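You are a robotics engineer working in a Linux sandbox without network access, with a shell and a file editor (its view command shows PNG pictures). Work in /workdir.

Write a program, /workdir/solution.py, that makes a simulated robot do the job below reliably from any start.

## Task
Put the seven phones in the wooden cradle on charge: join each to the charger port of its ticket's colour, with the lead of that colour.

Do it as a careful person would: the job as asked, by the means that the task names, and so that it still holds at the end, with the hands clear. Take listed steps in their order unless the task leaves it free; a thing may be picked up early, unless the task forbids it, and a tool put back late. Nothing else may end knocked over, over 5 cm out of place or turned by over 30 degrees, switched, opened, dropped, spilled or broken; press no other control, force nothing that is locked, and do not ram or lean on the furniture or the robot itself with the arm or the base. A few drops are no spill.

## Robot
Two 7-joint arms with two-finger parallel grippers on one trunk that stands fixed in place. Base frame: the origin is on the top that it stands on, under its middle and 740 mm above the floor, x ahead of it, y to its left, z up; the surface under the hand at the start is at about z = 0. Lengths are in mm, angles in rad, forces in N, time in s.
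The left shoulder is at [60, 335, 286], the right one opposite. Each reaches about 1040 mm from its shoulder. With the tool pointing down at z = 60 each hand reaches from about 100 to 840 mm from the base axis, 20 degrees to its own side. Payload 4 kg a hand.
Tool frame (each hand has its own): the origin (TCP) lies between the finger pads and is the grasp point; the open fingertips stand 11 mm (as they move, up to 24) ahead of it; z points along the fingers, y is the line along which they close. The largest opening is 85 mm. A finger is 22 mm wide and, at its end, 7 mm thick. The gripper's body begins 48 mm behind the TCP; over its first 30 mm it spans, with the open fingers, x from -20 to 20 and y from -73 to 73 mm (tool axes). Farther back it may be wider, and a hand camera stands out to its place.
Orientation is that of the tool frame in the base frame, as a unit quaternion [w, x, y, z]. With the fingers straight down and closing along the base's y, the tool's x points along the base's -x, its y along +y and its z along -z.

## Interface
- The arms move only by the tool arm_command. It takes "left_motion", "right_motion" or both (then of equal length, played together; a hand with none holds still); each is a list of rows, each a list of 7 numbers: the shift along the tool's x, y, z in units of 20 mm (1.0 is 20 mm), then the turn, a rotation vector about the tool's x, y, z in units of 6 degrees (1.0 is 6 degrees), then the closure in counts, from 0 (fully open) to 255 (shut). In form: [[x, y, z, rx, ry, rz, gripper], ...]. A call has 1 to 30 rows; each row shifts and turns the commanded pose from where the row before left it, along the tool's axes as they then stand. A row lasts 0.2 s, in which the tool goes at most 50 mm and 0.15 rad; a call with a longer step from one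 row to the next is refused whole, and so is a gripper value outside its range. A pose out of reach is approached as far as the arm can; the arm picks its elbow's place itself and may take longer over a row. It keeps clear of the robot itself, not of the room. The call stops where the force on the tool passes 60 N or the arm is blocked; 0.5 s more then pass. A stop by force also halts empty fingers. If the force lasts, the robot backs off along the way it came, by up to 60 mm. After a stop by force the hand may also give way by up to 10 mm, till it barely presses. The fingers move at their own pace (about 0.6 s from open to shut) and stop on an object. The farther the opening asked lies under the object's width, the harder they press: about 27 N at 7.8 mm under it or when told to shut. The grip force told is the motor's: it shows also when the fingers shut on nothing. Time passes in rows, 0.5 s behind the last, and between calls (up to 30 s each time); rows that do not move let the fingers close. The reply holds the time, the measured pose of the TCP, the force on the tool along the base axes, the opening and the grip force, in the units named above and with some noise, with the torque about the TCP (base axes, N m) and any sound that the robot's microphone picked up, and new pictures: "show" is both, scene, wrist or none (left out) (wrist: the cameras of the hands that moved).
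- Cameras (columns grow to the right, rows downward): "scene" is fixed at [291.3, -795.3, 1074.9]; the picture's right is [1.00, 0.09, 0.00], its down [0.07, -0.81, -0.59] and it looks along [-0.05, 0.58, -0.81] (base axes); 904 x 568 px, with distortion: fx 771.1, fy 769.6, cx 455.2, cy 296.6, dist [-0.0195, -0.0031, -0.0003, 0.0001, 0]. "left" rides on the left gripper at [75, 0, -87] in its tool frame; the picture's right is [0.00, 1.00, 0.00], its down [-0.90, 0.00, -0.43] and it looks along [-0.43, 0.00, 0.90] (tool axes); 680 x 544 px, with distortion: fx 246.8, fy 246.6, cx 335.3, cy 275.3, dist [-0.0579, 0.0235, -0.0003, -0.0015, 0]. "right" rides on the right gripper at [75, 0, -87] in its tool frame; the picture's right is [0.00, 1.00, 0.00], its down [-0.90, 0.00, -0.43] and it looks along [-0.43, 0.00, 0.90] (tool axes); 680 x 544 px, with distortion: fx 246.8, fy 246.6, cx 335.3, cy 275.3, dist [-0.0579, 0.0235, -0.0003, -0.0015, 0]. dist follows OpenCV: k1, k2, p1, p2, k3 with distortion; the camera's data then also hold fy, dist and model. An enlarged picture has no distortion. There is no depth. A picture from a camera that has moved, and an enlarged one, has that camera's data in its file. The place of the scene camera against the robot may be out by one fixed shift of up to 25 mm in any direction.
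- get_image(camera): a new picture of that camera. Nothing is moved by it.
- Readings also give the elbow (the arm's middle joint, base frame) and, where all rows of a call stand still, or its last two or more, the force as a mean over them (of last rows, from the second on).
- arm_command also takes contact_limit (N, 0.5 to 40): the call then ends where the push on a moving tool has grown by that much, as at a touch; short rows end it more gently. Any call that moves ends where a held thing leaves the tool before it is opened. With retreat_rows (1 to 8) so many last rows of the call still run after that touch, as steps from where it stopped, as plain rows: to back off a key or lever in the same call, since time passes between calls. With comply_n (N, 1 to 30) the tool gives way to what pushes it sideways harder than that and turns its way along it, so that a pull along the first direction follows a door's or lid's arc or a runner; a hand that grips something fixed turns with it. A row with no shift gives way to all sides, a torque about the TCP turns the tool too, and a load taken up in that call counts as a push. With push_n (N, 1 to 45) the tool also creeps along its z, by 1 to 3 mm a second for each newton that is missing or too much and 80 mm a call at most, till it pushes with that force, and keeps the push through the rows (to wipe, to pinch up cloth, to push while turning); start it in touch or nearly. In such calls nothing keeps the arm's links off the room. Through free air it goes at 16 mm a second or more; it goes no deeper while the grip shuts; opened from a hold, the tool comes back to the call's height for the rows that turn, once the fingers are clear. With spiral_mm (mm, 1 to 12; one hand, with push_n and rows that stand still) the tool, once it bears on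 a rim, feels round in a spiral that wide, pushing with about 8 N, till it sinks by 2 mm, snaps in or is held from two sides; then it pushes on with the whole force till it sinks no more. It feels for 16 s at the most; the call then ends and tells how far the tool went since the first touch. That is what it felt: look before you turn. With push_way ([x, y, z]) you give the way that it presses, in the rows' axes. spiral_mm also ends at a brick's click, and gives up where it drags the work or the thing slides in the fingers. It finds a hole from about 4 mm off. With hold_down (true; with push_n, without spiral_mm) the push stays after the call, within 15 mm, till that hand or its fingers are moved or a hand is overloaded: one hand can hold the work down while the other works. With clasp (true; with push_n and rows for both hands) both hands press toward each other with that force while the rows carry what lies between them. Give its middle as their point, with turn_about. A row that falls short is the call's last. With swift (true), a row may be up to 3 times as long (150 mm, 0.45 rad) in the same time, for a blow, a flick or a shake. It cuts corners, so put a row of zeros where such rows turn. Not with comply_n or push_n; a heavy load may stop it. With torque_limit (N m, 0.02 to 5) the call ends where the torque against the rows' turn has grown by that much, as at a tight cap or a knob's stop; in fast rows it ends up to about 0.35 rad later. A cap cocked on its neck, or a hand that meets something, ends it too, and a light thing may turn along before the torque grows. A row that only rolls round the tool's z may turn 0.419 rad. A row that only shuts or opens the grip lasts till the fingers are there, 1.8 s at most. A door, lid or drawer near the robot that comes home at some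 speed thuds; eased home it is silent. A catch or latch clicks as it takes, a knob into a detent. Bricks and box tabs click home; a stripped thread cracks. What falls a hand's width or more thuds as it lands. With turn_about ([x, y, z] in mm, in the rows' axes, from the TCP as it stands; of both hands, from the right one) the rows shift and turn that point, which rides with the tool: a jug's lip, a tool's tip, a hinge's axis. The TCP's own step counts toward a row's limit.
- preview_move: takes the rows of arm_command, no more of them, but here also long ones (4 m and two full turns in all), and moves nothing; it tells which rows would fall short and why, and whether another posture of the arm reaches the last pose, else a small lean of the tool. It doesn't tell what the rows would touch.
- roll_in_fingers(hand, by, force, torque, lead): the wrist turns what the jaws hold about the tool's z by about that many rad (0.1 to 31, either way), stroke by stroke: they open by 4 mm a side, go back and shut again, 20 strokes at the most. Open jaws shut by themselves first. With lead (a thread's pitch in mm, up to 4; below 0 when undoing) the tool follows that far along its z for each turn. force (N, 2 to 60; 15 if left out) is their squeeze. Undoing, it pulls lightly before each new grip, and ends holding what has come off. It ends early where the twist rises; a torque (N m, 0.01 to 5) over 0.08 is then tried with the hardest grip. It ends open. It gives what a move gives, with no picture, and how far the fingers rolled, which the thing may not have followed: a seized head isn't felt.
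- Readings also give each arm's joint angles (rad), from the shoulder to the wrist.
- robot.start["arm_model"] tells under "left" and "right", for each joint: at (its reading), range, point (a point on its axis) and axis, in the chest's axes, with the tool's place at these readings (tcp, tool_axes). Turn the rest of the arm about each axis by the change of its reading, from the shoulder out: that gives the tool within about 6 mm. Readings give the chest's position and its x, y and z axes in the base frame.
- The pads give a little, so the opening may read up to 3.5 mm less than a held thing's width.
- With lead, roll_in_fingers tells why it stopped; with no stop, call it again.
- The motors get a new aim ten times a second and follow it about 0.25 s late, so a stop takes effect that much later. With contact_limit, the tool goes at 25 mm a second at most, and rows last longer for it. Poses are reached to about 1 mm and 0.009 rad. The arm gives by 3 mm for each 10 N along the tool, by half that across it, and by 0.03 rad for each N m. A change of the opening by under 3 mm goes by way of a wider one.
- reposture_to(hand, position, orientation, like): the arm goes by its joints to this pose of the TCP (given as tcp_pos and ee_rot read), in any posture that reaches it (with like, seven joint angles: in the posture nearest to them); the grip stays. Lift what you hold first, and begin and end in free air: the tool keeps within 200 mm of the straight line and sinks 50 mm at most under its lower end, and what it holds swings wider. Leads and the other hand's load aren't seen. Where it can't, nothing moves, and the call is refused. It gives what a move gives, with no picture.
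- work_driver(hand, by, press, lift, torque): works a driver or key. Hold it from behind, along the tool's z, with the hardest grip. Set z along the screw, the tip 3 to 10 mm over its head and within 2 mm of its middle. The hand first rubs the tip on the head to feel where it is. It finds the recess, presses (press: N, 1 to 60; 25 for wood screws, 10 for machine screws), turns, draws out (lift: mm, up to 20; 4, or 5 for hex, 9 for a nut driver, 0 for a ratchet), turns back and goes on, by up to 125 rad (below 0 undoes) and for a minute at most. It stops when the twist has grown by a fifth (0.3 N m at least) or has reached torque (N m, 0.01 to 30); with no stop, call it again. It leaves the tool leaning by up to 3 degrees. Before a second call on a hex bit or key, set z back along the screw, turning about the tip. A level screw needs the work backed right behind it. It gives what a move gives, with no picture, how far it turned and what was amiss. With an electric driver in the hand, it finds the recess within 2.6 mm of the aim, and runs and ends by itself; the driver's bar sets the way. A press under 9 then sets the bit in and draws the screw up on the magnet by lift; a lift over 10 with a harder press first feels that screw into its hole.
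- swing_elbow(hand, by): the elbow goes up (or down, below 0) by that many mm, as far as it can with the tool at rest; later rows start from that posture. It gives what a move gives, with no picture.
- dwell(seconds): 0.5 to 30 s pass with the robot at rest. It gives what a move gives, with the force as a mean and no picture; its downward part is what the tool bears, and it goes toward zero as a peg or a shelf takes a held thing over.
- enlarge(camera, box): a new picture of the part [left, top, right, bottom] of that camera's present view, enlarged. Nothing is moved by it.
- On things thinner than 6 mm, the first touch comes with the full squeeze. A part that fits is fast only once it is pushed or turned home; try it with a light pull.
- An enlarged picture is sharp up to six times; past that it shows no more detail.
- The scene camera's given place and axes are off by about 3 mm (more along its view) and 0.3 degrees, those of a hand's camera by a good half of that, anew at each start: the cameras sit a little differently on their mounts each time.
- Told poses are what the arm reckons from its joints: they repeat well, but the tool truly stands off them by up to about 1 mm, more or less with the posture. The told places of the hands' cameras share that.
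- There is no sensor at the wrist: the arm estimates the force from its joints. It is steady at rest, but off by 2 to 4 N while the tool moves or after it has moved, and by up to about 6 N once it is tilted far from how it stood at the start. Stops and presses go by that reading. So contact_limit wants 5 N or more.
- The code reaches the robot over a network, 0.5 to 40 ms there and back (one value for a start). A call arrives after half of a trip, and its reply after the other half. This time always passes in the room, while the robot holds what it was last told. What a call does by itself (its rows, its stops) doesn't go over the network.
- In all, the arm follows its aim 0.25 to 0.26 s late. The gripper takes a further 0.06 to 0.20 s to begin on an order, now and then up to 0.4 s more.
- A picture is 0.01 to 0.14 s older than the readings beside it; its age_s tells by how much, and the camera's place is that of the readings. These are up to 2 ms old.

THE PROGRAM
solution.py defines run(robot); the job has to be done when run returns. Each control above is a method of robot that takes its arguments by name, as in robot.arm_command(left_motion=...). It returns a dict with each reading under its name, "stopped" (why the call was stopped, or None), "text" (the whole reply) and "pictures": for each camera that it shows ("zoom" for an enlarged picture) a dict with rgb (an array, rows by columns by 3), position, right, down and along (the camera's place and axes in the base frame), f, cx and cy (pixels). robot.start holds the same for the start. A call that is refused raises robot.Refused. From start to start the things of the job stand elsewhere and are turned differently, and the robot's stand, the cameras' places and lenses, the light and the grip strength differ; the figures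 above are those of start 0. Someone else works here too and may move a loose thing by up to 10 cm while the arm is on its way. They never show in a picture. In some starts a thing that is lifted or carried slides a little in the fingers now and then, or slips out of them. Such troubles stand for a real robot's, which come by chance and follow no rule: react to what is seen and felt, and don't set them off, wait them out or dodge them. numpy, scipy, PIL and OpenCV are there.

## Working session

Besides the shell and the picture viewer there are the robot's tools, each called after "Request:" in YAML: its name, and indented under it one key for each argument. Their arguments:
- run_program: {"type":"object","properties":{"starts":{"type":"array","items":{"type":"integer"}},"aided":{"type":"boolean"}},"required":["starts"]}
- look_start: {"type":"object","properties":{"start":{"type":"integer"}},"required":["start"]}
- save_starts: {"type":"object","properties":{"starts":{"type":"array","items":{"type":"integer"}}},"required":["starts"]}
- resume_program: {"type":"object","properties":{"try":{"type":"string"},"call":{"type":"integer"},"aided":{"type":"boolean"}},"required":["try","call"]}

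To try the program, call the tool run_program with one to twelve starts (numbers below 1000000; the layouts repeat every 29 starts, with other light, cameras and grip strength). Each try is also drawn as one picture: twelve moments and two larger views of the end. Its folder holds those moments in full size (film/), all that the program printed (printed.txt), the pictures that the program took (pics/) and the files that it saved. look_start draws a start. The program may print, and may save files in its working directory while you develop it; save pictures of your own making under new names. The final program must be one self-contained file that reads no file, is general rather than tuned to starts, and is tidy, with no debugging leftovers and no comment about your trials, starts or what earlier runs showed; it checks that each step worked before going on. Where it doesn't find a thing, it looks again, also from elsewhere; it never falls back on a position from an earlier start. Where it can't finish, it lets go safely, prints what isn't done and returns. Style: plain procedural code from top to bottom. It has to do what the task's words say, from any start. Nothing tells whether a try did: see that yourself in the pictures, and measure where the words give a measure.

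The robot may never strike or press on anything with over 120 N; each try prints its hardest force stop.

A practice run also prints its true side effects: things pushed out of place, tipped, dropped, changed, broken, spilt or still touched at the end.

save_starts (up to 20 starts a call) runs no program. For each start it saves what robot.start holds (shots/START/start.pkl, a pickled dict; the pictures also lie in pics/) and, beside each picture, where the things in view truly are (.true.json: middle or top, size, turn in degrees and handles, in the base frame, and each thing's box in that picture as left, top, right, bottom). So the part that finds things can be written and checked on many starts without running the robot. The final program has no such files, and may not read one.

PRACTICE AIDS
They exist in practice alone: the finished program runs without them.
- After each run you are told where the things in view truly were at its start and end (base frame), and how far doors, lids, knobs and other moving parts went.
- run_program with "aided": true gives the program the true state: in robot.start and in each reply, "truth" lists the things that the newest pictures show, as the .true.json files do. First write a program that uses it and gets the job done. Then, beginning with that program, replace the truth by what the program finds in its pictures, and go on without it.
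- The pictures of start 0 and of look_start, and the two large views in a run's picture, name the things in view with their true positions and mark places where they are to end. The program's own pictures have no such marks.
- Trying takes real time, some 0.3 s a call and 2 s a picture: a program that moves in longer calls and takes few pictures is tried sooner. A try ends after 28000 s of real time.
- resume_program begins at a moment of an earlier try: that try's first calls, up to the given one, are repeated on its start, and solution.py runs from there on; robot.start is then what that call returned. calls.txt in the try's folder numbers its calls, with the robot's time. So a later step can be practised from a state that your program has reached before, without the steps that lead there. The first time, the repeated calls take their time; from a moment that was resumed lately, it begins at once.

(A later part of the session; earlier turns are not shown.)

```bash
cd /workdir && cat src/00_head.py src/20_pictures.py src/30_robot.py
```

```text
"""Joins seven phones to the charger ports of their tickets' colours, each with the lead of that colour."""
import itertools
from types import SimpleNamespace

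import cv2
import numpy as np
from scipy.ndimage import gaussian_filter1d, label, maximum_filter, maximum_filter1d
from scipy.optimize import linear_sum_assignment
from scipy.spatial.transform import Rotation

COLOURS = ("red", "orange", "yellow", "green", "blue", "purple", "white")
# Middle hue, hue spread (degrees) and least saturation of each colour.
HUES = {"red": (-2, 16, 0.38), "orange": (26, 12, 0.42), "yellow": (54, 16, 0.4),
        "green": (122, 20, 0.47), "blue": (224, 17, 0.42), "purple": (278, 30, 0.3)}
BENCH_RGB = np.array([76.0, 111.0, 93.5])
BENCH = len(COLOURS) + 1

# Lengths are in mm. A plug has a coloured body (length, width, height) with a metal tip ahead of it.
BODY = {"wide": np.array([23.0, 16.0, 8.0]), "narrow": np.array([23.0, 12.5, 6.0])}
TIP = {"wide": 9.0, "narrow": 6.5}
ROUNDING = 1.6
CABLE = 3.6
# A lead springs into a U; laid down gently, its narrow plug comes to lie this far to the right of the wide one.
SPREAD = 56.0
# The rows of ports: pitch, height, light frame (width, height), and the colour marks on top
# (height, distance behind the port, least and greatest area).
ROWS = {"wide": SimpleNamespace(pitch=50.0, height=26.0, frame=(13.8, 6.2), top=40.5, behind=12.5, area=(380, 850)),
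        "narrow": SimpleNamespace(pitch=76.0, height=72.5, frame=(10.4, 4.6), top=79.0, behind=25.0, area=(900, 3000))}

FINGERS_DOWN = np.diag([-1.0, 1.0, -1.0])
SHOULDER = np.array([60.0, 335.0, 286.0])
REACH, WRIST = (250.0, 722.0), 305.0
FINGERTIP = 23.9
# The hand's bulk at some heights over the fingertips: ahead, behind, beside the opening, height.
GRIPPER = ((11, 11, 7, 0), (11, 11, 14, 10), (19, 19, 22, 38), (22, 22, 45, 66), (45, 100, 45, 110), (55, 55, 45, 300))
CAMERA = np.array([75.0, 0.0, -87.5])
CLEAR_HEIGHT, HANG_HEIGHT = 138.0, 410.0
X, Y, Z = np.eye(3)
# So many steps are spent on one lead at the most.
STEPS = 24

# In the charger's frame (ahead of its face, left of its middle): the room between the walls, and the
# charger and the cradle as boxes (near side, half width, top).
ROOM = np.array([300.0, 555.0])
FURNITURE = ((0.0, 200.0, 41.0), (60.0, 285.0, 95.0))


class Setback(Exception):
    """A step did not work out."""


# ---------------------------------------------------------------- geometry

def attitude(yaw=0.0, pitch=0.0, roll=0.0):
    """Axes of a plug or port: x points ahead, z up; a positive pitch raises the nose."""
    return Rotation.from_euler("ZYX", [yaw, -pitch, roll]).as_matrix()


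def angles_of(axes):
    yaw, dip, roll = Rotation.from_matrix(axes).as_euler("ZYX")
    return yaw, -dip, roll


def wrapped(angle, period=2 * np.pi):
    return (angle + period / 2) % period - period / 2


def project(pic, points):
    rel = np.asarray(points, float) - pic["position"]
    depth = np.maximum(rel @ pic["along"], 1.0)
    x, y = rel @ pic["right"] / depth, rel @ pic["down"] / depth
    if pic.get("dist") is not None:
        k1, k2, p1, p2, k3 = pic["dist"]
        r2 = x * x + y * y
        gain = 1 + r2 * (k1 + r2 * (k2 + r2 * k3))
        x, y = (x * gain + 2 * p1 * x * y + p2 * (r2 + 2 * x * x),
                y * gain + 2 * p2 * x * y + p1 * (r2 + 2 * y * y))
    return np.stack([pic["cx"] + pic["f"] * x, pic["cy"] + pic.get("fy", pic["f"]) * y], -1)


def sample(image, pixels, smooth=True, outside=0):
    """Values of an image at an array of (column, row) places."""
    flat = np.asarray(pixels, np.float32).reshape(-1, 2)
    count = len(flat)
    table = np.resize(flat, (count // 512 + 1, 512, 2))
    values = cv2.remap(image, table, None, cv2.INTER_LINEAR if smooth else cv2.INTER_NEAREST,
                       borderValue=outside)
    return values.reshape(-1, *image.shape[2:])[:count].reshape(*np.shape(pixels)[:-1], *image.shape[2:])


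def grid(origin, first, second, first_steps, second_steps):
    """Points of a plane: rows run along the first axis, columns along the second."""
    return (np.asarray(origin, float) + np.asarray(first_steps)[:, None, None] * np.asarray(first)
            + np.asarray(second_steps)[None, :, None] * np.asarray(second))


def pixels_per_mm(pic, point):
    return pic["f"] / max((point - pic["position"]) @ pic["along"], 1.0)


# ---------------------------------------------------------------- colours

def bench_colour(rgb):
    """Middle colour of the green bench top in a picture, or None if little of it shows."""
    small = rgb[::4, ::4].astype(np.float32) / 255
    hue, saturation, value = cv2.split(cv2.cvtColor(small, cv2.COLOR_RGB2HSV))
    bench = (hue > 120) & (hue < 185) & (saturation > 0.2) & (saturation < 0.48) & (value > 0.18)
    return np.median(small[bench], 0) if bench.mean() > 0.04 else None


def chroma(rgb, colour):
    return rgb[..., 1] - rgb[..., 2] if colour == "green" else np.ptp(rgb, axis=2)


def add_colours(pic, balance):
    """Adds to a picture its colour-balanced channels and what each pixel shows: a lead colour, BENCH or 0."""
    raw = cv2.GaussianBlur(pic["rgb"].astype(np.float32) / 255, (0, 0), 0.7)
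    bench = bench_colour(pic["rgb"])
    level = float((bench * balance).max()) if bench is not None else 0.42
    # An overexposed channel of a vivid colour is taken to be as bright as the bench's brightness suggests.
    clipped = (raw > 0.97).any(2, keepdims=True) & (raw > 0.93) & (raw.min(2, keepdims=True) < 0.65)
    rgb = raw * balance.astype(np.float32)
    hue, saturation, value = cv2.split(cv2.cvtColor(np.maximum(rgb, clipped * np.float32(1.75 * level)), cv2.COLOR_RGB2HSV))
    labels = BENCH * ((hue > 120) & (hue < 185) & (saturation > 0.15) & (value > 0.3 * level)).astype(np.uint8)
    for number, colour in enumerate(COLOURS, 1):
        if colour == "white":
            labels[(saturation < 0.2) & (value > min(1.3 * level, 0.84))] = number
        else:
            middle, spread, least = HUES[colour]
            near = np.abs(wrapped(hue - middle, 360)) < spread
            vivid = (saturation > least) | (chroma(rgb, colour) > 0.42 * level)
            labels[near & vivid & (value > 0.4 * level)] = number
    pic.update(balanced=rgb, grey=rgb.mean(2), hue=hue, labels=labels)


def number_of(colour):
    return COLOURS.index(colour) + 1


def labels_at(pic, points):
    return sample(pic["labels"], project(pic, points), smooth=False)


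def colour_strength(pic, colour):
    """An image that is bright where the picture has the given lead colour."""
    rgb = pic["balanced"]
    if colour == "white":
        return rgb.min(2)
    middle, spread, _ = HUES[colour]
    excess = np.maximum(np.abs(wrapped(pic["hue"] - middle, 360)) - spread, 0)
    return (np.maximum(chroma(rgb, colour), 0) * np.exp(-(excess / 10) ** 2)).astype(np.float32)


# ---------------------------------------------------------------- fitting known shapes to pictures

def edge_offsets(image, pixels, normals, reach, line):
    """Along each normal: where the image falls most steeply, or with line, where a thin bright line lies."""
    steps = np.arange(-np.ceil(reach) - 4, np.ceil(reach) + 4.1, 0.5)
    along = normals[:, ::-1] * [1, -1]
    profiles = np.mean([sample(image, (pixels + k * along)[:, None] + steps[:, None] * normals[:, None],
                               outside=np.nan) for k in (-1.5, 0, 1.5)], 0)
    response = np.nan_to_num(-gaussian_filter1d(profiles, 3.2 if line else 2.0, order=2 if line else 1))
    inside = np.abs(steps) <= reach
    best = np.argmax(response * inside * (1 - 0.5 * (steps / reach) ** 2), 1).clip(1, len(steps) - 2)
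    before, peak, after = (response[np.arange(len(best)), best + k] for k in (-1, 0, 1))
    is_peak = (peak >= before) & (peak >= after) & (peak > 0)
    shift = 0.25 * (after - before) / np.maximum(2 * peak - before - after, 1e-9)
    return steps[best] + shift * is_peak, peak * is_peak


def fit_shape(views, outline, centre, axes, spread, reaches, line=False):
    """Moves a rigid shape until its outline lies on the edges in the (picture, image) views.

    spread tells how far the first guess may be off: three shifts and three turns in its own axes.
    Returns the centre, the axes and the share of the outline that lies on an edge.
    """
    def placed(x):
        return centre + axes @ x[:3], axes @ Rotation.from_rotvec(x[3:]).as_matrix()

    def misses(x):
        c, a = placed(x)
        return np.concatenate([((project(pic, c + points @ a.T) - goals) * normals).sum(1)
                               for pic, points, goals, normals in matches])

    x, spread, share = np.zeros(6), np.asarray(spread, float), 0.0
    for reach in reaches:
        matches, weights = [], []
        c, a = placed(x)
        for pic, image in views:
            points, normals = outline(pic, c, a)
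            pixels = project(pic, c + points @ a.T)
            offsets, strength = edge_offsets(image, pixels, normals, max(reach * pixels_per_mm(pic, c), 2), line)
            matches.append((pic, points, pixels + offsets[:, None] * normals, normals))
            weights.append(np.clip(strength / max(np.percentile(strength, 70), 1e-4) * 2 - 0.3, 0, 1))
        weights = np.concatenate(weights)
        tolerance = max(0.3 * reach * pixels_per_mm(views[0][0], c), 0.8)
        for _ in range(3):
            miss = misses(x)
            slopes = np.stack([(misses(x + 1e-3 * step) - miss) / 1e-3 for step in np.diag(spread)], 1)
            trust = weights / (1 + (miss / tolerance) ** 2) * 40 / len(miss)
            x -= spread * np.linalg.solve(slopes.T @ (slopes * trust[:, None]) + np.eye(6),
                                          slopes.T @ (trust * miss) + x / spread)
        near = max(0.4 * pixels_per_mm(views[0][0], c), 1.2)
        share = np.mean((weights > 0.1) * np.exp(-(misses(x) / near) ** 2))
    return *placed(x), share


def stroke_outline(strokes, spacing):
    """Outline of straight strokes, each a start, an end and a direction toward its darker side."""
    points, sides = [], []
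    for start, end, side in strokes:
        count = int(np.linalg.norm(np.subtract(end, start)) / spacing) + 2
        points.append(np.linspace(start, end, count))
        sides.append(np.tile(side, (count, 1)))
    runs = np.concatenate([np.gradient(p, axis=0) for p in points])
    points, sides = np.concatenate(points), np.concatenate(sides)

    def outline(pic, centre, axes):
        here, ahead, beside = (project(pic, centre + (points + 0.1 * d) @ axes.T) for d in (0, runs, sides))
        normals = (ahead - here)[:, ::-1] * [1, -1]
        normals *= np.sign(((beside - here) * normals).sum(1))[:, None]
        return points, normals / np.linalg.norm(normals, axis=1)[:, None]
    return outline


def best_shift(pic, image, outline, centre, axes, first, second, line=False):
    """The sum of one of the first and one of the second shifts that best puts an outline on the image's edges."""
    points, normals = outline(pic, centre, axes)
    points = centre + points @ axes.T
    pixels, scale = project(pic, points), pixels_per_mm(pic, centre)
    soft = cv2.GaussianBlur(image, (0, 0), max(0.15 * scale, 0.7))
    gap = max((0.8 if line else 0.4) * scale, 1.8) * normals
    one, two = (project(pic, points + shifts[:, None]) - pixels for shifts in (first, second))
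    moved = pixels + one[:, None] + two[None]
    inner, outer = sample(soft, moved - gap), sample(soft, moved + gap)
    contrast = sample(soft, moved) - np.maximum(inner, outer) if line else inner - outer
    scores = np.clip(contrast, -0.02, 0.06).mean(2) / 0.06
    i, j = np.unravel_index(np.argmax(scores), scores.shape)
    return first[i] + second[j], scores[i, j]


def steps_along(direction, reach, step):
    return np.arange(-reach, reach + 0.01, step)[:, None] * direction


# ---------------------------------------------------------------- moving and looking

def tool_axes(yaw=0.0, pitch=0.0, roll=0.0):
    return attitude(yaw, pitch, roll) @ FINGERS_DOWN


def new_hand(robot, name):
    side = 1 if name == "left" else -1
    hand = SimpleNamespace(robot=robot, name=name, side=side, shoulder=SHOULDER * (1, side, 1), grip=0, held=None,
                           lens=robot.start["pictures"][name], camera_error=np.zeros(3), balance=np.ones(3),
                           elbow_limit=np.inf, heard_pop=False)
    take_readings(hand, robot.start)
    return hand


def take_readings(hand, reply):
    w, x, y, z = reply[hand.name + "_ee_rot"]
    hand.axes = Rotation.from_quat([x, y, z, w]).as_matrix()
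    hand.position = np.array(reply[hand.name + "_tcp_pos"], float)
    hand.force = np.array(reply[hand.name + "_force"], float)
    hand.joints = reply[hand.name + "_joint angles"]
    hand.elbow = reply[hand.name + "_elbow"]
    hand.width = reply[hand.name + "_grip_width"]
    hand.heard_pop |= "pop" in reply["text"]


def play(hand, rows, **options):
    """Plays rows in as many calls as they need; only a move that feels for a touch may be stopped."""
    for first in range(0, len(rows), 30):
        reply = hand.robot.arm_command(**{hand.name + "_motion": rows[first:first + 30]}, **options)
        take_readings(hand, reply)
        if reply["stopped"] and not options:
            raise Setback(reply["stopped"])
        if reply["stopped"]:
            break
        if hand.elbow[1] > hand.elbow_limit and hand.position[2] > 60:
            take_readings(hand, hand.robot.swing_elbow(hand=hand.name, by=120))
    return reply


def still_rows(hand, count):
    return [[0, 0, 0, 0, 0, 0, hand.grip]] * count


def wrist_angles(hand, axes, about=1.9):
    """Yaw, pitch and roll of the tool; the wrist turns far outward and little inward, so the yaw is counted so."""
    yaw, pitch, roll = angles_of(axes @ FINGERS_DOWN)
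    return np.array([hand.side * (about + wrapped(hand.side * yaw - about)), pitch, roll])


def move(hand, *stations, step=45.0, rest=0, gentle=False, **options):
    """Takes the tool through stations (position, axes) along straight lines; a gentle move sets nothing swinging."""
    rows, position, axes = [], hand.position, hand.axes
    angles = wrist_angles(hand, axes, 2.6 - hand.joints[6])
    for goal, goal_axes in stations:
        goal_angles = wrist_angles(hand, goal_axes)
        count = int(max(np.linalg.norm(goal - position) / step, np.linalg.norm(goal_angles - angles) / 0.125)) + 1
        shares = np.convolve(np.ones(count), [1, 2, 3, 4, 4, 3, 2, 1] if gentle else [20]) / (20 * count)
        for share, done in zip(shares, np.cumsum(shares)):
            next_axes = tool_axes(*(angles + done * (goal_angles - angles)))
            turn = Rotation.from_matrix(axes.T @ next_axes).as_rotvec()
            rows.append([*(share * (goal - position) @ axes / 20).tolist(), *(np.degrees(turn) / 6).tolist(), hand.grip])
            axes = next_axes
        position, angles = goal, goal_angles
    return play(hand, rows + still_rows(hand, rest), **options)


def in_reach(hand, position, axes=FINGERS_DOWN):
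    return REACH[0] < np.linalg.norm(position - WRIST * axes[:, 2] - hand.shoulder) < REACH[1]


def leaning(hand, position, axes):
    """A station at the position, with the tool tilted as far as the arm needs to get there."""
    out = position - hand.shoulder
    hinge = np.cross(out, Z) * np.sign(np.linalg.norm(out[:2]) - np.mean(REACH))
    for tilt in np.arange(0, 0.8, 0.05):
        tilted = Rotation.from_rotvec(tilt * hinge / np.linalg.norm(hinge)).as_matrix() @ axes
        if in_reach(hand, position, tilted):
            break
    return position, tilted


def glide(hand, position, axes, step=40.0):
    move(hand, leaning(hand, position, axes), step=step, gentle=True)


def shift(hand, by, **options):
    return move(hand, (hand.position + by, hand.axes), **options)


def set_opening(hand, width):
    """Chooses the opening for the rows to come."""
    hand.grip = int(round(np.clip(255 * (1 - width / 85), 0, 255)))


def work_fingers(hand, width):
    set_opening(hand, width)
    play(hand, still_rows(hand, 3))


def at_height(position, height):
    return np.array([position[0], position[1], height], float)


def travel(hand, position, axes, **options):
    """Goes to a pose by way of a height that clears everything on the bench."""
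    stations = [(np.asarray(position, float), axes)]
    if position[2] < CLEAR_HEIGHT:
        stations.insert(0, (at_height(position, CLEAR_HEIGHT), axes))
    if hand.position[2] < CLEAR_HEIGHT - 5:
        stations.insert(0, (at_height(hand.position, CLEAR_HEIGHT), hand.axes))
    return move(hand, *stations, **options)


def take_home_posture(hand):
    """Brings the arm to a posture with the elbow up, from which the wrist turns freely over the bench."""
    if hand.position[2] < CLEAR_HEIGHT + 60:
        move(hand, (at_height(hand.position, CLEAR_HEIGHT + 100), hand.axes))
    take_readings(hand, hand.robot.reposture_to(hand=hand.name, position=[400, hand.side * 200, 260],
                                                orientation=[0, 0, 1, 0], like=[0, 0.3, -0.4, 1.7, 0.1, 1.2, 2.7]))


def prepared(hand, pic):
    pic["position"] = pic["position"] - hand.axes @ hand.camera_error
    add_colours(pic, hand.balance)
    return pic


def look(hand):
    return prepared(hand, hand.robot.get_image(camera=hand.name)["pictures"][hand.name])


def look_at(hand, point, span):
    """An enlarged picture of the hand's camera, about span mm wide at the given point."""
    x, y, z = hand.axes.T
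    view = dict(hand.lens, position=hand.position + hand.axes @ (CAMERA - hand.camera_error),
                right=y, down=-0.903 * x - 0.43 * z, along=0.903 * z - 0.43 * x)
    whole = np.array(hand.lens["rgb"].shape[1::-1])
    size = whole * min(span * pixels_per_mm(view, point) / whole[0], 1)
    corner = np.clip(project(view, point) - size / 2, 0, whole - size)
    box = [int(v) for v in (*corner, *(corner + size))]
    return prepared(hand, hand.robot.enlarge(camera=hand.name, box=box)["pictures"]["zoom"])
```

```bash
cd /workdir && cat src/40_survey.py src/45_bench.py src/50_plugs.py
```

```text
# ---------------------------------------------------------------- the cameras and the ports

def finger_outline(width):
    """Edges of the finger pads on the camera's side, in the tool's frame."""
    strokes = []
    for s in (-1, 1):
        inner, outer = s * (width / 2 + 1.5), s * (width / 2 + 6.5)
        strokes += [((11, inner, -11), (11, inner, 18), -s * Y), ((11, outer, -11), (11, outer, 9), s * Y)]
        strokes += 3 * [((11, inner + 0.7 * s, -13.2), (11, outer - 0.7 * s, -13.2), -Z),
                        ((11, outer + 0.7 * s, 11.4), (11, outer + 3.7 * s, 11.4), -Z)]
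    return stroke_outline(strokes, 1.0)


def fit_fingers(pic, position, axes, width):
    """How far the fingers appear off their true place, in the tool's frame, and how well they fit."""
    ray = position - pic["position"]
    starts = []
    for depth in steps_along(ray / np.linalg.norm(ray), 10, 2.5):
        offset, score = best_shift(pic, pic["grey"], finger_outline(width), position + depth, axes,
                                   steps_along(pic["right"], 8, 0.4), steps_along(pic["down"], 10, 0.4))
        starts.append((score, position + depth + offset))
    start = max(starts, key=lambda found: found[0])[1]
    fits = [fit_shape([(pic, pic["grey"])], finger_outline(width + error), start, axes,
                      [5, 5, 5, 1e-4, 1e-4, 1e-4], [1.2, 0.8, 0.5, 0.4]) for error in np.arange(-0.4, 0.41, 0.1)]
    centre, _, share = max(fits, key=lambda fit: fit[2])
    return (centre - position) @ axes, share


def calibrate_camera(hand):
    """Takes the camera's colour cast from the bench and the error of its place from the fingers."""
    set_opening(hand, 18.5)
    for x, y in ((250, 200), (220, 150), (280, 250)):
        travel(hand, np.array([x, hand.side * y, 130.0]), tool_axes(), rest=3)
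        pic = look_at(hand, hand.position + hand.axes @ (11, 0, 3), 68)
        bench = bench_colour(pic["rgb"])
        if bench is not None:
            hand.balance = BENCH_RGB / BENCH_RGB[1] * bench[1] / bench
        error, share = fit_fingers(pic, hand.position, hand.axes, hand.width)
        if share > 0.7:
            hand.camera_error = error
            break
    set_opening(hand, 85)


def colour_marks(pic, row):
    """Hues (None for white) and places of the patches that have the size of a row's marks, taken to lie at their height."""
    points = grid(row.top * Z, X, Y, np.arange(200, 680.0), np.arange(-500, 500.0))
    labels, hues = labels_at(pic, points), sample(pic["hue"], project(pic, points), smooth=False)
    marks = []
    for number, colour in enumerate(COLOURS, 1):
        mask = cv2.morphologyEx(np.uint8(labels == number), cv2.MORPH_OPEN, np.ones((9, 9), np.uint8))
        count, parts, stats, middles = cv2.connectedComponentsWithStats(mask)
        for part in range(1, count):
            (_, _, across, deep, area), (j, i) = stats[part], middles[part].round().astype(int)
            if row.area[0] < area < row.area[1] and area > 0.6 * across * deep and across > 0.5 * row.pitch:
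                hue = None if colour == "white" else np.median((hues[parts == part] + 40) % 360 - 40)
                marks.append((hue, points[i, j]))
    return marks


def line_up(marks, pitch):
    """Finds the marks that form an even row; returns its middle, its yaw and each colour's offset, or None."""
    places, best = np.array([place for _, place in marks]), [[]]
    coloured = np.array([hue is not None for hue, _ in marks])
    for start, end in itertools.permutations(places, 2):
        if end[1] - start[1] > 5 * pitch and abs(np.linalg.norm(end - start) - 6 * pitch) < 0.2 * pitch:
            slots = [np.flatnonzero(coloured & (np.linalg.norm(places - slot, axis=1) < 0.2 * pitch))
                     for slot in np.linspace(start, end, 7)]
            best = max(best, slots, key=lambda found: sum(len(members) > 0 for members in found))
    filled = [slot for slot, members in enumerate(best) if len(members)]
    if len(filled) != len(COLOURS) - 1:
        return None
    hues = np.array([np.median([marks[member][0] for member in best[slot]]) for slot in filled])
    errors = hues[:, None] - [middle for middle, _, _ in HUES.values()]
    chosen, colours = linear_sum_assignment(errors ** 2)
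    if np.abs(errors[chosen, colours]).max() > 35:
        return None
    slots = {list(HUES)[colour]: slot - 3 for slot, colour in zip(filled, colours)}
    run, middle = np.polyfit(list(slots.values()), [np.median(places[best[slot]], 0) for slot in filled], 1)
    slots["white"] = -sum(slots.values())
    return middle, np.arctan2(-run[0], run[1]), {colour: pitch * slot for colour, slot in slots.items()}


def frame_outline(size, offsets=(0,)):
    """Outline of the light frames round ports that stand side by side."""
    y, z = np.array(size) / 2
    strokes = []
    for offset, s in itertools.product(offsets, (-1, 1)):
        strokes += [((0, offset - y + 1, s * z), (0, offset + y - 1, s * z), Z),
                    ((0, offset + s * y, 1.2 - z), (0, offset + s * y, z - 1.2), Y)]
        strokes += strokes[-1:]
    return stroke_outline(strokes, 0.5 * len(offsets) ** 0.5)


def fit_row(pics, row, centre, axes):
    """Refines a row of ports by its frames; returns its centre, its axes and how well it fits."""
    def outline(pic, c, a):
        offsets = row.pitch * np.arange(-3, 4)
        columns = project(pic, c + offsets[:, None] * a[:, 1])[:, 0]
        return frame_outline(row.frame, offsets[np.abs(columns / pic["grey"].shape[1] - 0.5) < 0.48])(pic, c, a)

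    starts = [best_shift(pic, pic["grey"], outline, centre, axes, steps_along(axes[:, 0], 16, 0.5),
                         steps_along(axes[:, 1], 7, 0.5), line=True)[0] for pic in pics]
    return fit_shape([(pic, pic["grey"]) for pic in pics], outline, centre + np.mean(starts, 0), axes,
                     [3, 3, 2, 0.004, 1e-4, 0.02], [2.5, 1.8, 1.2, 1.0, 1.0], line=True)


def find_rows(hands):
    """Looks for the charger's labels and the phones' tickets, from new places until both rows are seen."""
    marks, rows = {kind: [] for kind in ROWS}, {}
    for x, y, z, pitch in ((420, 140, 220, 0.1), (480, 170, 230, 0.0), (300, 200, 170, 0.45), (400, 100, 280, 0.2)):
        for hand in hands:
            travel(hand, np.array([x, hand.side * y, z], float), tool_axes(pitch=pitch), rest=2)
            pic = look(hand)
            for kind, row in ROWS.items():
                marks[kind] += colour_marks(pic, row)
        rows = {kind: line_up(marks[kind], row.pitch) for kind, row in ROWS.items()}
        if all(rows.values()):
            return rows
    raise Setback("the charger's labels or the phones' tickets were not found")


def find_ports(hands):
    """Returns the centre and the axes of the port for each (colour, kind of plug)."""
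    ports = {}
    for kind, (middle, yaw, offsets) in find_rows(hands).items():
        row, axes = ROWS[kind], attitude(yaw)
        centre = at_height(middle - row.behind * axes[:, 0], row.height)
        for back in (40, 70, 20):
            pics = []
            for hand in hands:
                spot = centre + hand.side * 1.8 * row.pitch * axes[:, 1]
                travel(hand, at_height(spot - back * X + hand.side * 30 * Y, 130), tool_axes(pitch=0.3), rest=2)
                pics.append(look_at(hand, spot, 3.4 * row.pitch))
            found, found_axes, share = fit_row(pics, row, centre, axes)
            if share > 0.3:
                break
        else:
            raise Setback(f"the ports for the {kind} plugs were not found")
        for colour, offset in offsets.items():
            ports[colour, kind] = SimpleNamespace(centre=at_height(found + offset * found_axes[:, 1], row.height),
                                                  axes=attitude(angles_of(found_axes)[0]))
    return ports


# ---------------------------------------------------------------- the bench round the charger

def on_bench(job, ahead, left, height=0.0):
    return at_height(job.charger.centre + job.charger.axes @ (ahead, left, 0), height)


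def from_charger(job, points):
    """How far points lie ahead of the charger's face and left of its middle, and their height."""
    return (points - at_height(job.charger.centre, 0)) @ job.charger.axes


def in_furniture(job, points, margin=2.0):
    ahead, left, height = np.moveaxis(from_charger(job, points), -1, 0)
    boxes = [(ahead > near - margin) & (np.abs(left) < half + margin) & (height < top + margin)
             for near, half, top in FURNITURE]
    return np.any([*boxes, ahead > ROOM[0], left > ROOM[1]], 0)


def hand_for(job, *places):
    """The hand that has the shorter reach to the farthest of the places."""
    return min(job.hands, key=lambda hand: max(np.linalg.norm(place - hand.shoulder) for place in places))


def rest_hand(hand):
    place = np.array([310.0, 330.0, 260.0] if hand.side > 0 else [250.0, -520.0, 260.0])
    if np.linalg.norm(hand.position - place) > 30:
        travel(hand, place, tool_axes(yaw=hand.side * 1.3))


def use_hand(job, hand):
    """Gets the other hand out of this one's way, and this one's elbow up."""
    for other in job.hands:
        if other is not hand:
            rest_hand(other)
    if abs(hand.joints[2]) > 0.75:
        take_home_posture(hand)


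def tool_yaw(job, hand, spot, heading):
    """A yaw at which the fingers close across a heading, without the elbow swinging out to the wall."""
    room = (ROOM[1] - 35 - hand.side * from_charger(job, spot)[1]) / 300
    least = max(0.35 - np.arcsin(np.clip(room, -1, 1)), -1.0)
    return hand.side * max(least - 0.3 + (hand.side * heading - least + 0.3) % np.pi, least)


def close_views(job, hand, spot, heading):
    """Three enlarged pictures of a spot; the last is taken with the fingers right above it."""
    axes = attitude(tool_yaw(job, hand, spot, heading))
    pics = []
    set_opening(hand, 85)
    for ahead, sides in ((65, (50, -50)), (0, (0,))):
        corners = [spot + axes @ (ahead + a, side + b, 0) for a in (-45, 45) for b in (-80, 80) for side in sides]
        excess = np.maximum(from_charger(job, np.array(corners))[:, :2].max(0) - ROOM, 0)
        for side in sides:
            place = spot + axes @ (ahead, hand.side * side, 0) - job.charger.axes[:, :2] @ excess
            travel(hand, *leaning(hand, at_height(place, CLEAR_HEIGHT + max(spot[2] - 20, 0)), axes @ FINGERS_DOWN), rest=1)
            pics.append(look_at(hand, spot, 150))
    return pics


def thin_parts(mask):
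    """The parts of a mask with 1 mm cells that can be pieces of a lead."""
    count, parts, stats, _ = cv2.connectedComponentsWithStats(np.uint8(mask))
    keep = stats[:, cv2.CC_STAT_AREA] > 160
    keep[parts[cv2.distanceTransform(np.uint8(mask), cv2.DIST_L2, 5) > 16]] = False
    keep[parts[:, 0]] = False
    return keep[parts] & mask


def map_bench(job):
    """Looks down on the bench; returns level points 1 mm apart, which of them are bare and which show each lead."""
    hand = job.hands[0]
    use_hand(job, hand)
    set_opening(hand, 85)
    points = grid(on_bench(job, 0, 0, 3), X, Y, np.arange(-370, ROOM[0] + 10), np.arange(-390, ROOM[1]))
    labels, distances = [], []
    for ahead, left, yaw in ((40, 400, np.pi / 2), (-150, 150, 0), (-150, -150, 0)):
        spot = on_bench(job, ahead, left)
        travel(hand, *leaning(hand, spot + attitude(yaw) @ (45, 0, 330), tool_axes(yaw)), rest=1)
        labels.append(labels_at(look_at(hand, spot, 580), points))
        distances.append(np.abs((points - spot) @ attitude(yaw) / (232, 290, 1e3)).max(2))
    labels = np.choose(np.argmin(distances, 0), labels) * ~in_furniture(job, points)
    return SimpleNamespace(points=points, bare=labels == BENCH,
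                           leads={colour: thin_parts(labels == number_of(colour)) for colour in COLOURS})


def grown(mask, by):
    return cv2.distanceTransform(np.uint8(~mask), cv2.DIST_L2, 5) <= by


def lies_over(bench, upper, lower):
    """Whether one lead hides a stretch of another."""
    bridge = grown(bench.leads[upper], 3) & grown(bench.leads[lower], 14)
    pieces, joined = (cv2.connectedComponents(np.uint8(mask))[0]
                      for mask in (bench.leads[lower], bench.leads[lower] | bridge))
    return joined < pieces


def topmost(bench, colour, loose):
    """The loose lead that has to be lifted first to free the one of this colour."""
    passed = [colour]
    while uppers := [upper for upper in loose if upper not in passed and lies_over(bench, upper, passed[-1])]:
        passed.append(uppers[0])
    return passed[-1]


def free_strip(job, bench, colour):
    """How far ahead there is room for a lead to lie crosswise, left of the cradle; None if there is none."""
    ahead, left, _ = np.moveaxis(from_charger(job, bench.points), -1, 0)
    taken = ~(bench.bare | grown(bench.leads[colour], 6)) & (left > 305) & (left < 520)
    taken = cv2.morphologyEx(np.uint8(taken), cv2.MORPH_OPEN, np.ones((2, 2), np.uint8)).sum(1) > 4
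    middles = ahead[:, len(left[0]) // 2]
    room = np.array([np.abs(middles[taken] - middle).min(initial=99) for middle in middles])
    room *= [middle < ROOM[0] - 64 and in_reach(job.hands[0], on_bench(job, middle - 36, 470, FINGERTIP)) for middle in middles]
    return middles[room >= min(room.max(), 50)].max() if room.max() > 32 else None


# ---------------------------------------------------------------- finding plugs

def body_outline(size):
    """Outline of a plug's rounded body, without the stretch where the cable leaves it."""
    inner = size / 2 - ROUNDING

    def outline(pic, centre, axes):
        eye, strokes = (pic["position"] - centre) @ axes, []
        for k, si, sj in itertools.product(range(3), (-1, 1), (-1, 1)):
            i, j = (k + 1) % 3, (k + 2) % 3
            if (si * eye[i] > inner[i]) != (sj * eye[j] > inner[j]):
                run, middle = np.eye(3)[k], np.zeros(3)
                middle[[i, j]] = si * inner[i], sj * inner[j]
                side = np.cross(run, middle - eye)
                side *= np.sign(side @ middle) / np.linalg.norm(side)
                middle += ROUNDING * side
                strokes.append((middle - (inner[k] - 0.5) * run, middle + (inner[k] - 0.5) * run, side))
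                strokes += strokes[-1:] * (k == 1)
        points, normals = stroke_outline(strokes, 0.7)(pic, centre, axes)
        pixels = project(pic, centre + points @ axes.T)
        tail = project(pic, centre - (size[0] / 2 + np.arange(1, 12))[:, None] * axes[:, 0])
        free = np.linalg.norm(pixels[:, None] - tail, axis=2).min(1) > 3.1 * pixels_per_mm(pic, centre)
        return points[free], normals[free]
    return outline


def plug_pattern(kind):
    """Points of a plug's middle plane, with weights: above zero where its colour must show, below where not."""
    half_length, half_width = BODY[kind][:2] / 2
    parts = [(np.linspace(2 - half_length, half_length - 2, 7), np.linspace(1.5 - half_width, half_width - 1.5, 5), 0.75),
             (-half_length - np.arange(2, 19, 2), [0], 0.25),
             (np.linspace(3 - half_length, half_length - 3, 5), [-half_width - 2.5, half_width + 2.5], -0.35),
             (-half_length - np.array([3.5, 6, 9]), [-6, 6], -0.3),
             (half_length + TIP[kind] + np.array([4, 7]), [-3, 0, 3], -0.1),
             (half_length + np.array([2.5, 5]), [0.5 - half_width - 1, half_width + 0.5], -0.1)]
    points = [list(itertools.product(xs, ys)) for xs, ys, _ in parts]
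    weights = [np.full(len(p), part[2] / len(p)) for p, part in zip(points, parts)]
    return np.concatenate(points), np.concatenate(weights)


def plugs_in_mask(mask, points, colour):
    """Guesses at plugs in a level grid of points 1 mm apart, of which the mask tells those that have the colour."""
    thickness = cv2.distanceTransform(np.uint8(mask), cv2.DIST_L2, 5)
    count, blobs = cv2.connectedComponents(np.uint8(thickness > 4))
    yaws, image, guesses = np.radians(np.arange(-180, 180, 6)), mask.astype(np.float32), []
    turns = np.array([attitude(yaw)[:2, :2] for yaw in yaws])
    for blob in range(1, count):
        middles = np.argwhere(blobs == blob)
        if len(middles) > 900:
            continue
        for kind in BODY:
            pattern, weights = plug_pattern(kind)
            places = middles[:, None, None] + pattern @ turns.transpose(0, 2, 1)
            scores = sample(image, places[..., ::-1]) @ weights
            for _ in range(2):
                m, t = np.unravel_index(np.argmax(scores), scores.shape)
                guesses.append(SimpleNamespace(colour=colour, kind=kind, centre=points[tuple(middles[m])],
                                               axes=attitude(yaws[t]), score=scores[m, t]))
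                scores[np.linalg.norm(middles - middles[m], axis=1) < 9] = 0
    return guesses


def distinct(guesses, least):
    """The best guess at each place, best first."""
    kept = []
    for guess in sorted(guesses, key=lambda g: -g.score):
        apart = [np.any(np.abs((guess.centre - k.centre)[:2] @ k.axes[:2, :2]) > (20, 9)) for k in kept]
        if guess.score > least and all(apart):
            kept.append(guess)
    return kept


def fit_plug(pics, guess):
    """Fits both kinds of body near a guess and returns the plug that fits best."""
    views = [(pic, colour_strength(pic, guess.colour)) for pic in pics]
    fits = []
    for kind, roll in itertools.product(BODY, (0, -1.2, 1.2)):
        centre, axes, share = fit_shape(views, body_outline(BODY[kind]), guess.centre, guess.axes @ attitude(roll=roll),
                                        [3, 3, 4, 0.3, 0.2, 0.15], [3, 2, 1.2, 0.8, 0.6])
        fits.append(SimpleNamespace(colour=guess.colour, kind=kind, centre=centre, axes=axes,
                                    score=share - 0.06 * abs(roll)))
    return max(fits, key=lambda fit: fit.score)


def patch(spot, reach, height):
    steps = np.arange(-reach, reach + 0.1)
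    return grid(at_height(spot, height), X, Y, steps, steps)


def plugs_in_views(job, pics, colour, spot):
    """The loose plugs of a colour that close views of a spot show."""
    guesses = []
    for height in (4, 9, 14, 20, 26, 32, 38, 45):
        points = patch(spot, 70, height)
        mask = np.all([labels_at(pic, points) == number_of(colour) for pic in pics], 0)
        guesses += plugs_in_mask(mask & ~in_furniture(job, points), points, colour)
    plugs = distinct([fit_plug(pics, guess) for guess in distinct(guesses, 0.45)[:3]], 0.22)
    taken = [job.ports[key].centre - 12 * X for key in job.seated] + [job.ports[colour, "wide"].centre + (12, 0, 17)]
    return [plug for plug in plugs if all(np.linalg.norm(plug.centre - place) > 14 for place in taken)]


def clutter_in_views(pics, spot):
    """Balls that fill the cables and plugs round a spot: their centres, radii and colour numbers."""
    heights = np.arange(0.5, 90, 1.5)
    steps = np.arange(-66, 66.1, 1.5)
    points = grid(at_height(spot, 0), X, Y, steps, steps)[:, :, None] + heights[:, None] * Z
    radii, numbers, crests = [], [], []
    for pic in pics:
        inside = sum(cv2.distanceTransform(np.uint8(pic["labels"] == n), cv2.DIST_L2, 5) for n in range(1, BENCH))
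        pixels, scale = project(pic, points), pixels_per_mm(pic, spot)
        slope = cv2.dilate(inside, cv2.getStructuringElement(cv2.MORPH_ELLIPSE, (2 * int(1.8 * scale) + 1,) * 2)) - inside
        crests.append(sample(slope, pixels) < scale)
        radii.append(sample(inside, pixels) * ((points - pic["position"]) @ pic["along"]) / pic["f"])
        numbers.append(sample(pic["labels"], pixels, smooth=False))
    radius = np.min(radii, 0) * np.all(np.equal(numbers, numbers[0]), 0)
    chosen = (radius > 0.8) & (radius >= maximum_filter1d(radius, 11)) & ((np.sum(crests, 0) > 1) | (heights < 6))
    # Small clusters in the air come of chance overlaps; a cable just above the bench gives way down to it.
    clusters, _ = label(maximum_filter(chosen, 3))
    chosen &= (np.bincount(clusters[chosen], minlength=clusters.max() + 1)[clusters] > 14) | (heights < 10)
    points[..., 2] = np.where(heights < 6, np.minimum(heights, radius), heights)
    return SimpleNamespace(points=points[chosen], radii=radius[chosen], numbers=numbers[0][chosen])
```

```bash
cd /workdir && cat src/60_grasp.py src/70_insert.py
```

```text
# ---------------------------------------------------------------- picking leads up and laying them down

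def finger_room(job, position, axes, opening, points, radii):
    """The gap that the gripper, coming down to a pose, leaves to the given balls; far below 0 if it meets furniture."""
    shell = [(along, side * (opening / 2 + beside), height - FINGERTIP) for front, back, beside, height in GRIPPER
             for along in (front, -back) for side in (-1, 0, 1)]
    if in_furniture(job, position + np.array(shell) @ axes.T, 1.0).any():
        return -50.0
    along, beside, height = ((points - position) @ axes).T
    outside = np.stack([np.abs(along) - 11, np.abs(beside) - opening / 2 - 7, -FINGERTIP - height])
    gaps = np.linalg.norm(np.maximum(outside, 0), axis=0) + np.minimum(outside.max(0), 0) - radii
    return gaps.min(initial=2.5)


def grip_at(job, hand, plug, tip, heading, opening, width, obstacles):
    """A grip across a heading with the fingertips at tip; the tool is pitched if the arm needs that."""
    yaw = tool_yaw(job, hand, tip, heading)
    for pitch in (0, 0.1, -0.1, 0.2, -0.2, 0.3, -0.3):
        axes = tool_axes(yaw, pitch)
        position = tip - FINGERTIP * axes[:, 2] + 11 * abs(pitch) * Z
        if in_reach(hand, position, axes):
            break
    forward, slope = np.cos(heading - yaw) > 0, angles_of(plug.axes)[1]
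    held = SimpleNamespace(colour=plug.colour, kind=plug.kind, width=width, ready=forward and abs(pitch - slope) < 0.25,
                           centre=(plug.centre - position) @ axes * (1, 0, 1),
                           axes=axes.T @ attitude(yaw if forward else yaw + np.pi, slope))
    room = finger_room(job, position, axes @ FINGERS_DOWN, opening, *obstacles) - 50 * (not in_reach(hand, position, axes))
    return SimpleNamespace(position=position, axes=axes, opening=opening, held=held, room=room, score=room)


def grips_on_body(job, hand, plug, clutter):
    """Ways to grip a plug. After a grip that is ready, the plug can go straight into its port."""
    length, width, height = BODY[plug.kind]
    heading, pitch, roll = angles_of(plug.axes)
    on_edge = abs(roll) > 0.8
    flat = plug.centre[2] < height / 2 + 2.5 and abs(pitch) < 0.15 and not on_edge
    if flat:
        plug.centre, plug.axes, roll = at_height(plug.centre, height / 2), attitude(heading), 0
    turn = wrapped(heading - tool_yaw(job, hand, plug.centre, heading), np.pi)
    across = (width * abs(np.cos(roll)) + height * abs(np.sin(roll))) * np.cos(turn) + length * abs(np.sin(turn))
    local = np.abs((clutter.points - plug.centre) @ plug.axes)
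    others = (clutter.numbers != number_of(plug.colour)) | (local[:, 1] > width / 2 + 1) | (local[:, 0] > 40)
    grips = []
    for back, rise, gap, aside in itertools.product((3, 6, 1, 10, -6), (0, 3.6), (3.5, 1.8), (0, -1.5, 1.5)):
        if abs(aside) > gap - 1.5 or rise > height - 4:
            continue
        floor = rise + 0.8 + (0 if flat else max(plug.centre[2] - height / 2 - 1.5, 0))
        tip = at_height(plug.centre + attitude(heading) @ (-back, aside, 0), floor)
        grip = grip_at(job, hand, plug, tip, heading, across + 2 * gap, height if on_edge else width,
                       (clutter.points[others], clutter.radii[others]))
        grip.held.ready &= back > 0 and not on_edge
        grip.score += 2 * grip.held.ready - 4 * on_edge - 0.1 * abs(back - 3) - 0.3 * rise + 0.2 * gap - 0.1 * abs(aside)
        grips.append(grip)
    return grips


def grips_on_cable(job, hand, plug, clutter):
    """Ways to pinch a straight stretch of the cable not far behind a plug."""
    own = clutter.numbers == number_of(plug.colour)
    ahead, left, up = ((clutter.points - plug.centre) @ plug.axes).T
    grips = []
    for middle in clutter.points[own & (ahead < -32) & (np.hypot(left, up) < -0.2 * ahead)][::4]:
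        distances = np.linalg.norm(clutter.points - middle, axis=1)
        stretch = clutter.points[own & (distances < 10)]
        centre = stretch.mean(0)
        _, spread, directions = np.linalg.svd((stretch - centre)[:, :2] / len(stretch) ** 0.5, full_matrices=False)
        if len(stretch) < 10 or spread[0] < 4.5 or spread[1] > 1.5:
            continue
        toward = directions[0] * np.sign(directions[0] @ plug.axes[:2, 0])
        others = ~own | (np.abs((clutter.points - centre)[:, :2] @ directions[1]) > 4.5)
        for gap in (3.5, 2.0):
            grip = grip_at(job, hand, plug, at_height(centre, max(centre[2] - 4.5, 0.3)), np.arctan2(*toward[::-1]),
                           CABLE + 2 * gap, CABLE, (clutter.points[others], clutter.radii[others]))
            grip.held.ready = False
            grip.score += 0.2 * gap - 1 - 0.01 * np.linalg.norm(centre - plug.centre)
            grips.append(grip)
    return grips


def plan_grip(job, hand, plugs, clutter):
    """The best grip at one of the plugs, by choice the wide one, and unlike the grips that have failed before."""
    grips = []
    for plug in plugs:
        if plug.score > 0.3 and (plug.colour, plug.kind) not in job.seated:
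            grips += grips_on_body(job, hand, plug, clutter)
        grips += grips_on_cable(job, hand, plug, clutter)
    for grip in grips:
        grip.score += 2 * (grip.held.kind == "wide" and (grip.held.colour, "wide") not in job.seated)
        grip.score += 6 * (job.leads[grip.held.colour].twisted and grip.held.width == CABLE)
        grip.score -= sum(2 * np.exp(-np.linalg.norm(grip.position - place) / 10) for place in job.missed)
    return max((grip for grip in grips if grip.room > -20), key=lambda grip: grip.score, default=None)


def take_grip(job, hand, grip):
    """Comes down to a grip and checks by the opening that the fingers hold what they were meant to."""
    if move(hand, (grip.position, grip.axes), step=5, contact_limit=8)["stopped"]:
        shift(hand, 1.5 * Z)
    short = hand.position[2] - grip.position[2]
    if short < 6:
        work_fingers(hand, 0)
    if short >= 6 or abs(hand.width - grip.held.width) > 1.5:
        job.missed.append(grip.position)
        work_fingers(hand, grip.opening)
        raise Setback(f"the grip on the {grip.held.colour} lead missed")
    hand.held = grip.held
    hand.held.centre += (grip.position - hand.position) @ grip.axes * (1, 0, 1)
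    hand.held.ready &= short < 2.5


def holds(hand):
    return hand.held is not None and abs(hand.width - hand.held.width) < 2


def check_hold(hand):
    if not holds(hand):
        raise Setback(f"the {hand.held.colour} lead has slipped out")


def lower_lead(job, hand, spot, heading):
    """Lifts the held lead till it hangs free, and lowers it over a spot till its other plug lies on the bench.

    That plug leaves and meets the bench slowly, so that it does not swing, and it is not carried over the cradle.
    A pinched cable rolls in the fingers, so such a lead is laid over sideways; that also turns it right side up.
    """
    aside = (hand.held.width == CABLE) * (70 if hand.held.kind == "wide" else -85)
    yaw = hand.side * max(hand.side * wrist_angles(hand, hand.axes)[0], 0)
    touching = 255 - max(np.linalg.norm(hand.held.centre[:2]) - 5, 0)
    for height, step in ((touching - 30, 40), (touching + 40, 10), (HANG_HEIGHT, 40)):
        glide(hand, at_height(hand.position, height), tool_axes(yaw), step)
    axes = tool_axes(heading + np.pi * (hand.held.axes[0, 0] > 0))
    over = at_height(spot + attitude(heading) @ (30, -aside, 0), HANG_HEIGHT)
    if in_furniture(job, np.linspace(hand.position, over, 30) * (1, 1, 0), 20)[3:-3].any():
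        glide(hand, on_bench(job, -50, 350, HANG_HEIGHT), tool_axes(np.pi / 2))
    for height, step in ((HANG_HEIGHT, 40), (touching + 25, 40), (touching - 20, 4)):
        glide(hand, at_height(over, height), axes, step)
    glide(hand, at_height(spot, CLEAR_HEIGHT), axes, 20)
    check_hold(hand)


def release(hand):
    work_fingers(hand, hand.width + 6)
    hand.held = None


def lift_hand(hand):
    move(hand, (at_height(hand.position, max(hand.position[2], CLEAR_HEIGHT)), hand.axes), step=24)


def put_down(hand):
    """Sets what the hand holds down right below it, and lifts the hand off."""
    position, axes = leaning(hand, at_height(hand.position, FINGERTIP + 2), tool_axes(wrist_angles(hand, hand.axes)[0]))
    move(hand, (at_height(position, min(hand.position[2], 72)), axes), step=24)
    move(hand, (position, axes), step=5, contact_limit=8)
    release(hand)
    lift_hand(hand)


# ---------------------------------------------------------------- plugging in

def look_at_held(hand):
    """Takes a picture of the held plug and what lies ahead of it, and measures anew how the plug sits."""
    held = hand.held
    pic = look_at(hand, hand.position + hand.axes @ (held.centre - 9 * X), 66)
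    centre, axes = hand.position + hand.axes @ held.centre, hand.axes @ held.axes
    image = colour_strength(pic, held.colour)
    level = np.median(sample(image, project(pic, centre + plug_pattern(held.kind)[0][:35] @ axes[:, :2].T)))
    image = np.clip(image / max(float(level), 0.1), 0.5, 0.85)

    def outline(*pose):
        points, normals = body_outline(BODY[held.kind] - 0.45 * Y)(*pose)
        behind_tip = points[:, 0] < BODY[held.kind][0] / 2 - ROUNDING - 0.2
        return points[behind_tip], normals[behind_tip]

    offset, _ = best_shift(pic, image, outline, centre, axes, steps_along(axes[:, 0], 8, 0.4), steps_along(axes[:, 1], 1.2, 0.4))
    centre, _, held.score = fit_shape([(pic, image)], outline, centre + offset, axes,
                                      [4, 1, 1e-4, 1e-4, 1e-4, 1e-4], [1.2, 0.8, 0.5])
    if held.score > 0.2:
        held.centre = (centre - hand.position) @ hand.axes
    return pic


def measure_port(pic, port, kind):
    outline = frame_outline(ROWS[kind].frame)
    offset, _ = best_shift(pic, pic["grey"], outline, port.centre, port.axes,
                           steps_along(port.axes[:, 0], 5, 0.25), steps_along(port.axes[:, 1], 4, 0.25), line=True)
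    return fit_shape([(pic, pic["grey"])], outline, port.centre + offset, port.axes,
                     [3, 3, 0.02, 1e-4, 1e-4, 1e-4], [0.8, 0.6, 0.5], line=True)


def pose_before_port(held, mouth, port_axes, gap):
    """Tool pose that holds the plug's tip gap mm in front of a port's mouth."""
    axes = port_axes @ held.axes.T
    centre = mouth - (gap + TIP[held.kind] + BODY[held.kind][0] / 2) * port_axes[:, 0]
    return centre - axes @ held.centre, axes


def way_past_cables(job, hand, port):
    """The sideways offset at which the hand passes up and down before a port, beside a cable that hangs over it."""
    for colour in COLOURS:
        phone, other = ((job.ports[colour, kind].centre - port.centre) @ port.axes for kind in ("narrow", "wide"))
        if (colour, "narrow") in job.seated and phone[2] > 20 and abs(phone[1]) < 35:
            sides = phone[1] + np.arange(-32, 33.0)
            points = grid(port.centre + phone[2] * Z, *port.axes.T[:2], np.arange(-30, -16), sides)
            seen = (labels_at(look_at(hand, points[0, 32], 150), points) == number_of(colour)).nonzero()[1]
            cable = np.median(sides[seen]) if len(seen) > 8 else phone[1]
            side = -np.sign(cable if abs(cable) > 10 else other[1] + 1)
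            return side * max(side * (cable + phone[1]) / 2 + 29, 0) * port.axes[:, 1]
    return np.zeros(3)


def back_off(hand, port, aside):
    """Lets go of a seated plug and leaves it upward, by the way that passes the cables."""
    release(hand)
    above = hand.position + 11 * Z
    move(hand, (above, hand.axes), (above + 1.2 * aside - 10 * port.axes[:, 0], hand.axes), step=12)
    lift_hand(hand)


def push_home(hand, port):
    """Pushes the held plug on from just before its port, feeling round if it meets the rim; it is home when it snaps in."""
    ahead = port.axes[:, 0]
    if "snap" in shift(hand, (TIP[hand.held.kind] + 12.5) * ahead, step=2.5, contact_limit=16)["text"]:
        return True
    check_hold(hand)
    reply = play(hand, still_rows(hand, 2), push_n=16, spiral_mm=4, push_way=(ahead @ hand.axes).tolist())
    return "snap" in reply["text"]


def plug_in(job, hand):
    """Takes the held plug to its port and pushes it home; tells whether that worked."""
    held = hand.held
    port = job.ports[held.colour, held.kind]
    ahead = port.axes[:, 0]
    position, axes = pose_before_port(held, port.centre, port.axes, 8)
    lift_hand(hand)
    move(hand, (at_height(position, CLEAR_HEIGHT), axes), step=24, rest=1)
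    aside = way_past_cables(job, hand, port)
    beside = position - 8 * ahead + aside
    move(hand, (at_height(beside, CLEAR_HEIGHT), axes), (beside, axes), (position, axes), step=24, rest=2)
    for lift in (0.3, 2.5, -2):
        check_hold(hand)
        mouth, _, share = measure_port(look_at_held(hand), port, held.kind)
        move(hand, pose_before_port(held, (mouth if share > 0.3 else port.centre) + lift * Z, port.axes, 6), step=10, rest=1)
        start = hand.position
        if push_home(hand, port):
            job.seated.add((held.colour, held.kind))
            shift(hand, -4 * ahead)
            back_off(hand, port, aside)
            return True
        move(hand, (hand.position - 14 * ahead, hand.axes), (start - 2 * ahead, axes), step=10, rest=1)
    move(hand, (beside, axes), (at_height(beside, CLEAR_HEIGHT), axes), step=24)
    return False


def unplug(job, colour, kind):
    """Pulls a plug out of its port and returns the hand that holds it."""
    port = job.ports[colour, kind]
    hand = hand_for(job, port.centre)
    length, width, height = BODY[kind]
    held = SimpleNamespace(colour=colour, kind=kind, ready=True, width=width,
                           centre=np.array([-4, 0, FINGERTIP - height / 2 - 0.8]), axes=FINGERS_DOWN)
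    position, axes = pose_before_port(held, port.centre, port.axes, -TIP[kind])
    use_hand(job, hand)
    set_opening(hand, width + 8)
    travel(hand, at_height(position, CLEAR_HEIGHT), axes, rest=1)
    aside, above = 1.2 * way_past_cables(job, hand, port), position + 12 * Z
    move(hand, (at_height(above + aside, CLEAR_HEIGHT), axes), (above + aside, axes), (above, axes), step=12)
    job.seated.discard((colour, kind))
    take_grip(job, hand, SimpleNamespace(position=position, axes=axes, opening=width + 8, held=held))
    shift(hand, -25 * port.axes[:, 0], step=5)
    shift(hand, aside, step=12)
    hand.heard_pop = False
    return hand


def seat_gap(pic, port, colour, kind):
    """How far a plug stands out of its port in a picture, and how well it shows there."""
    outline, image = body_outline(BODY[kind]), colour_strength(pic, colour)
    home = port.centre - BODY[kind][0] / 2 * port.axes[:, 0]
    offset, _ = best_shift(pic, image, outline, home - 4 * port.axes[:, 0], port.axes,
                           steps_along(port.axes[:, 0], 6, 0.4), steps_along(port.axes[:, 1], 2.4, 0.4))
    centre, _, share = fit_shape([(pic, image)], outline, home - 4 * port.axes[:, 0] + offset, port.axes,
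                                 [3, 2, 0.01, 0.01, 0.01, 0.03], [1.2, 0.8, 0.6])
    return (home - centre) @ port.axes[:, 0], share


def looks_seated(job, colour, kind):
    """Whether a plug shows all the way in its port, seen from one place or another."""
    port = job.ports[colour, kind]
    hand = hand_for(job, port.centre)
    use_hand(job, hand)
    set_opening(hand, 85)
    for side in (0, 35, -35):
        travel(hand, *leaning(hand, at_height(port.centre + (25, side, 0), CLEAR_HEIGHT + 10), tool_axes()), rest=1)
        gap, share = seat_gap(look_at(hand, port.centre - 12 * X, 70), port, colour, kind)
        if share > 0.3 and gap < 2.5:
            return True
    return False
```

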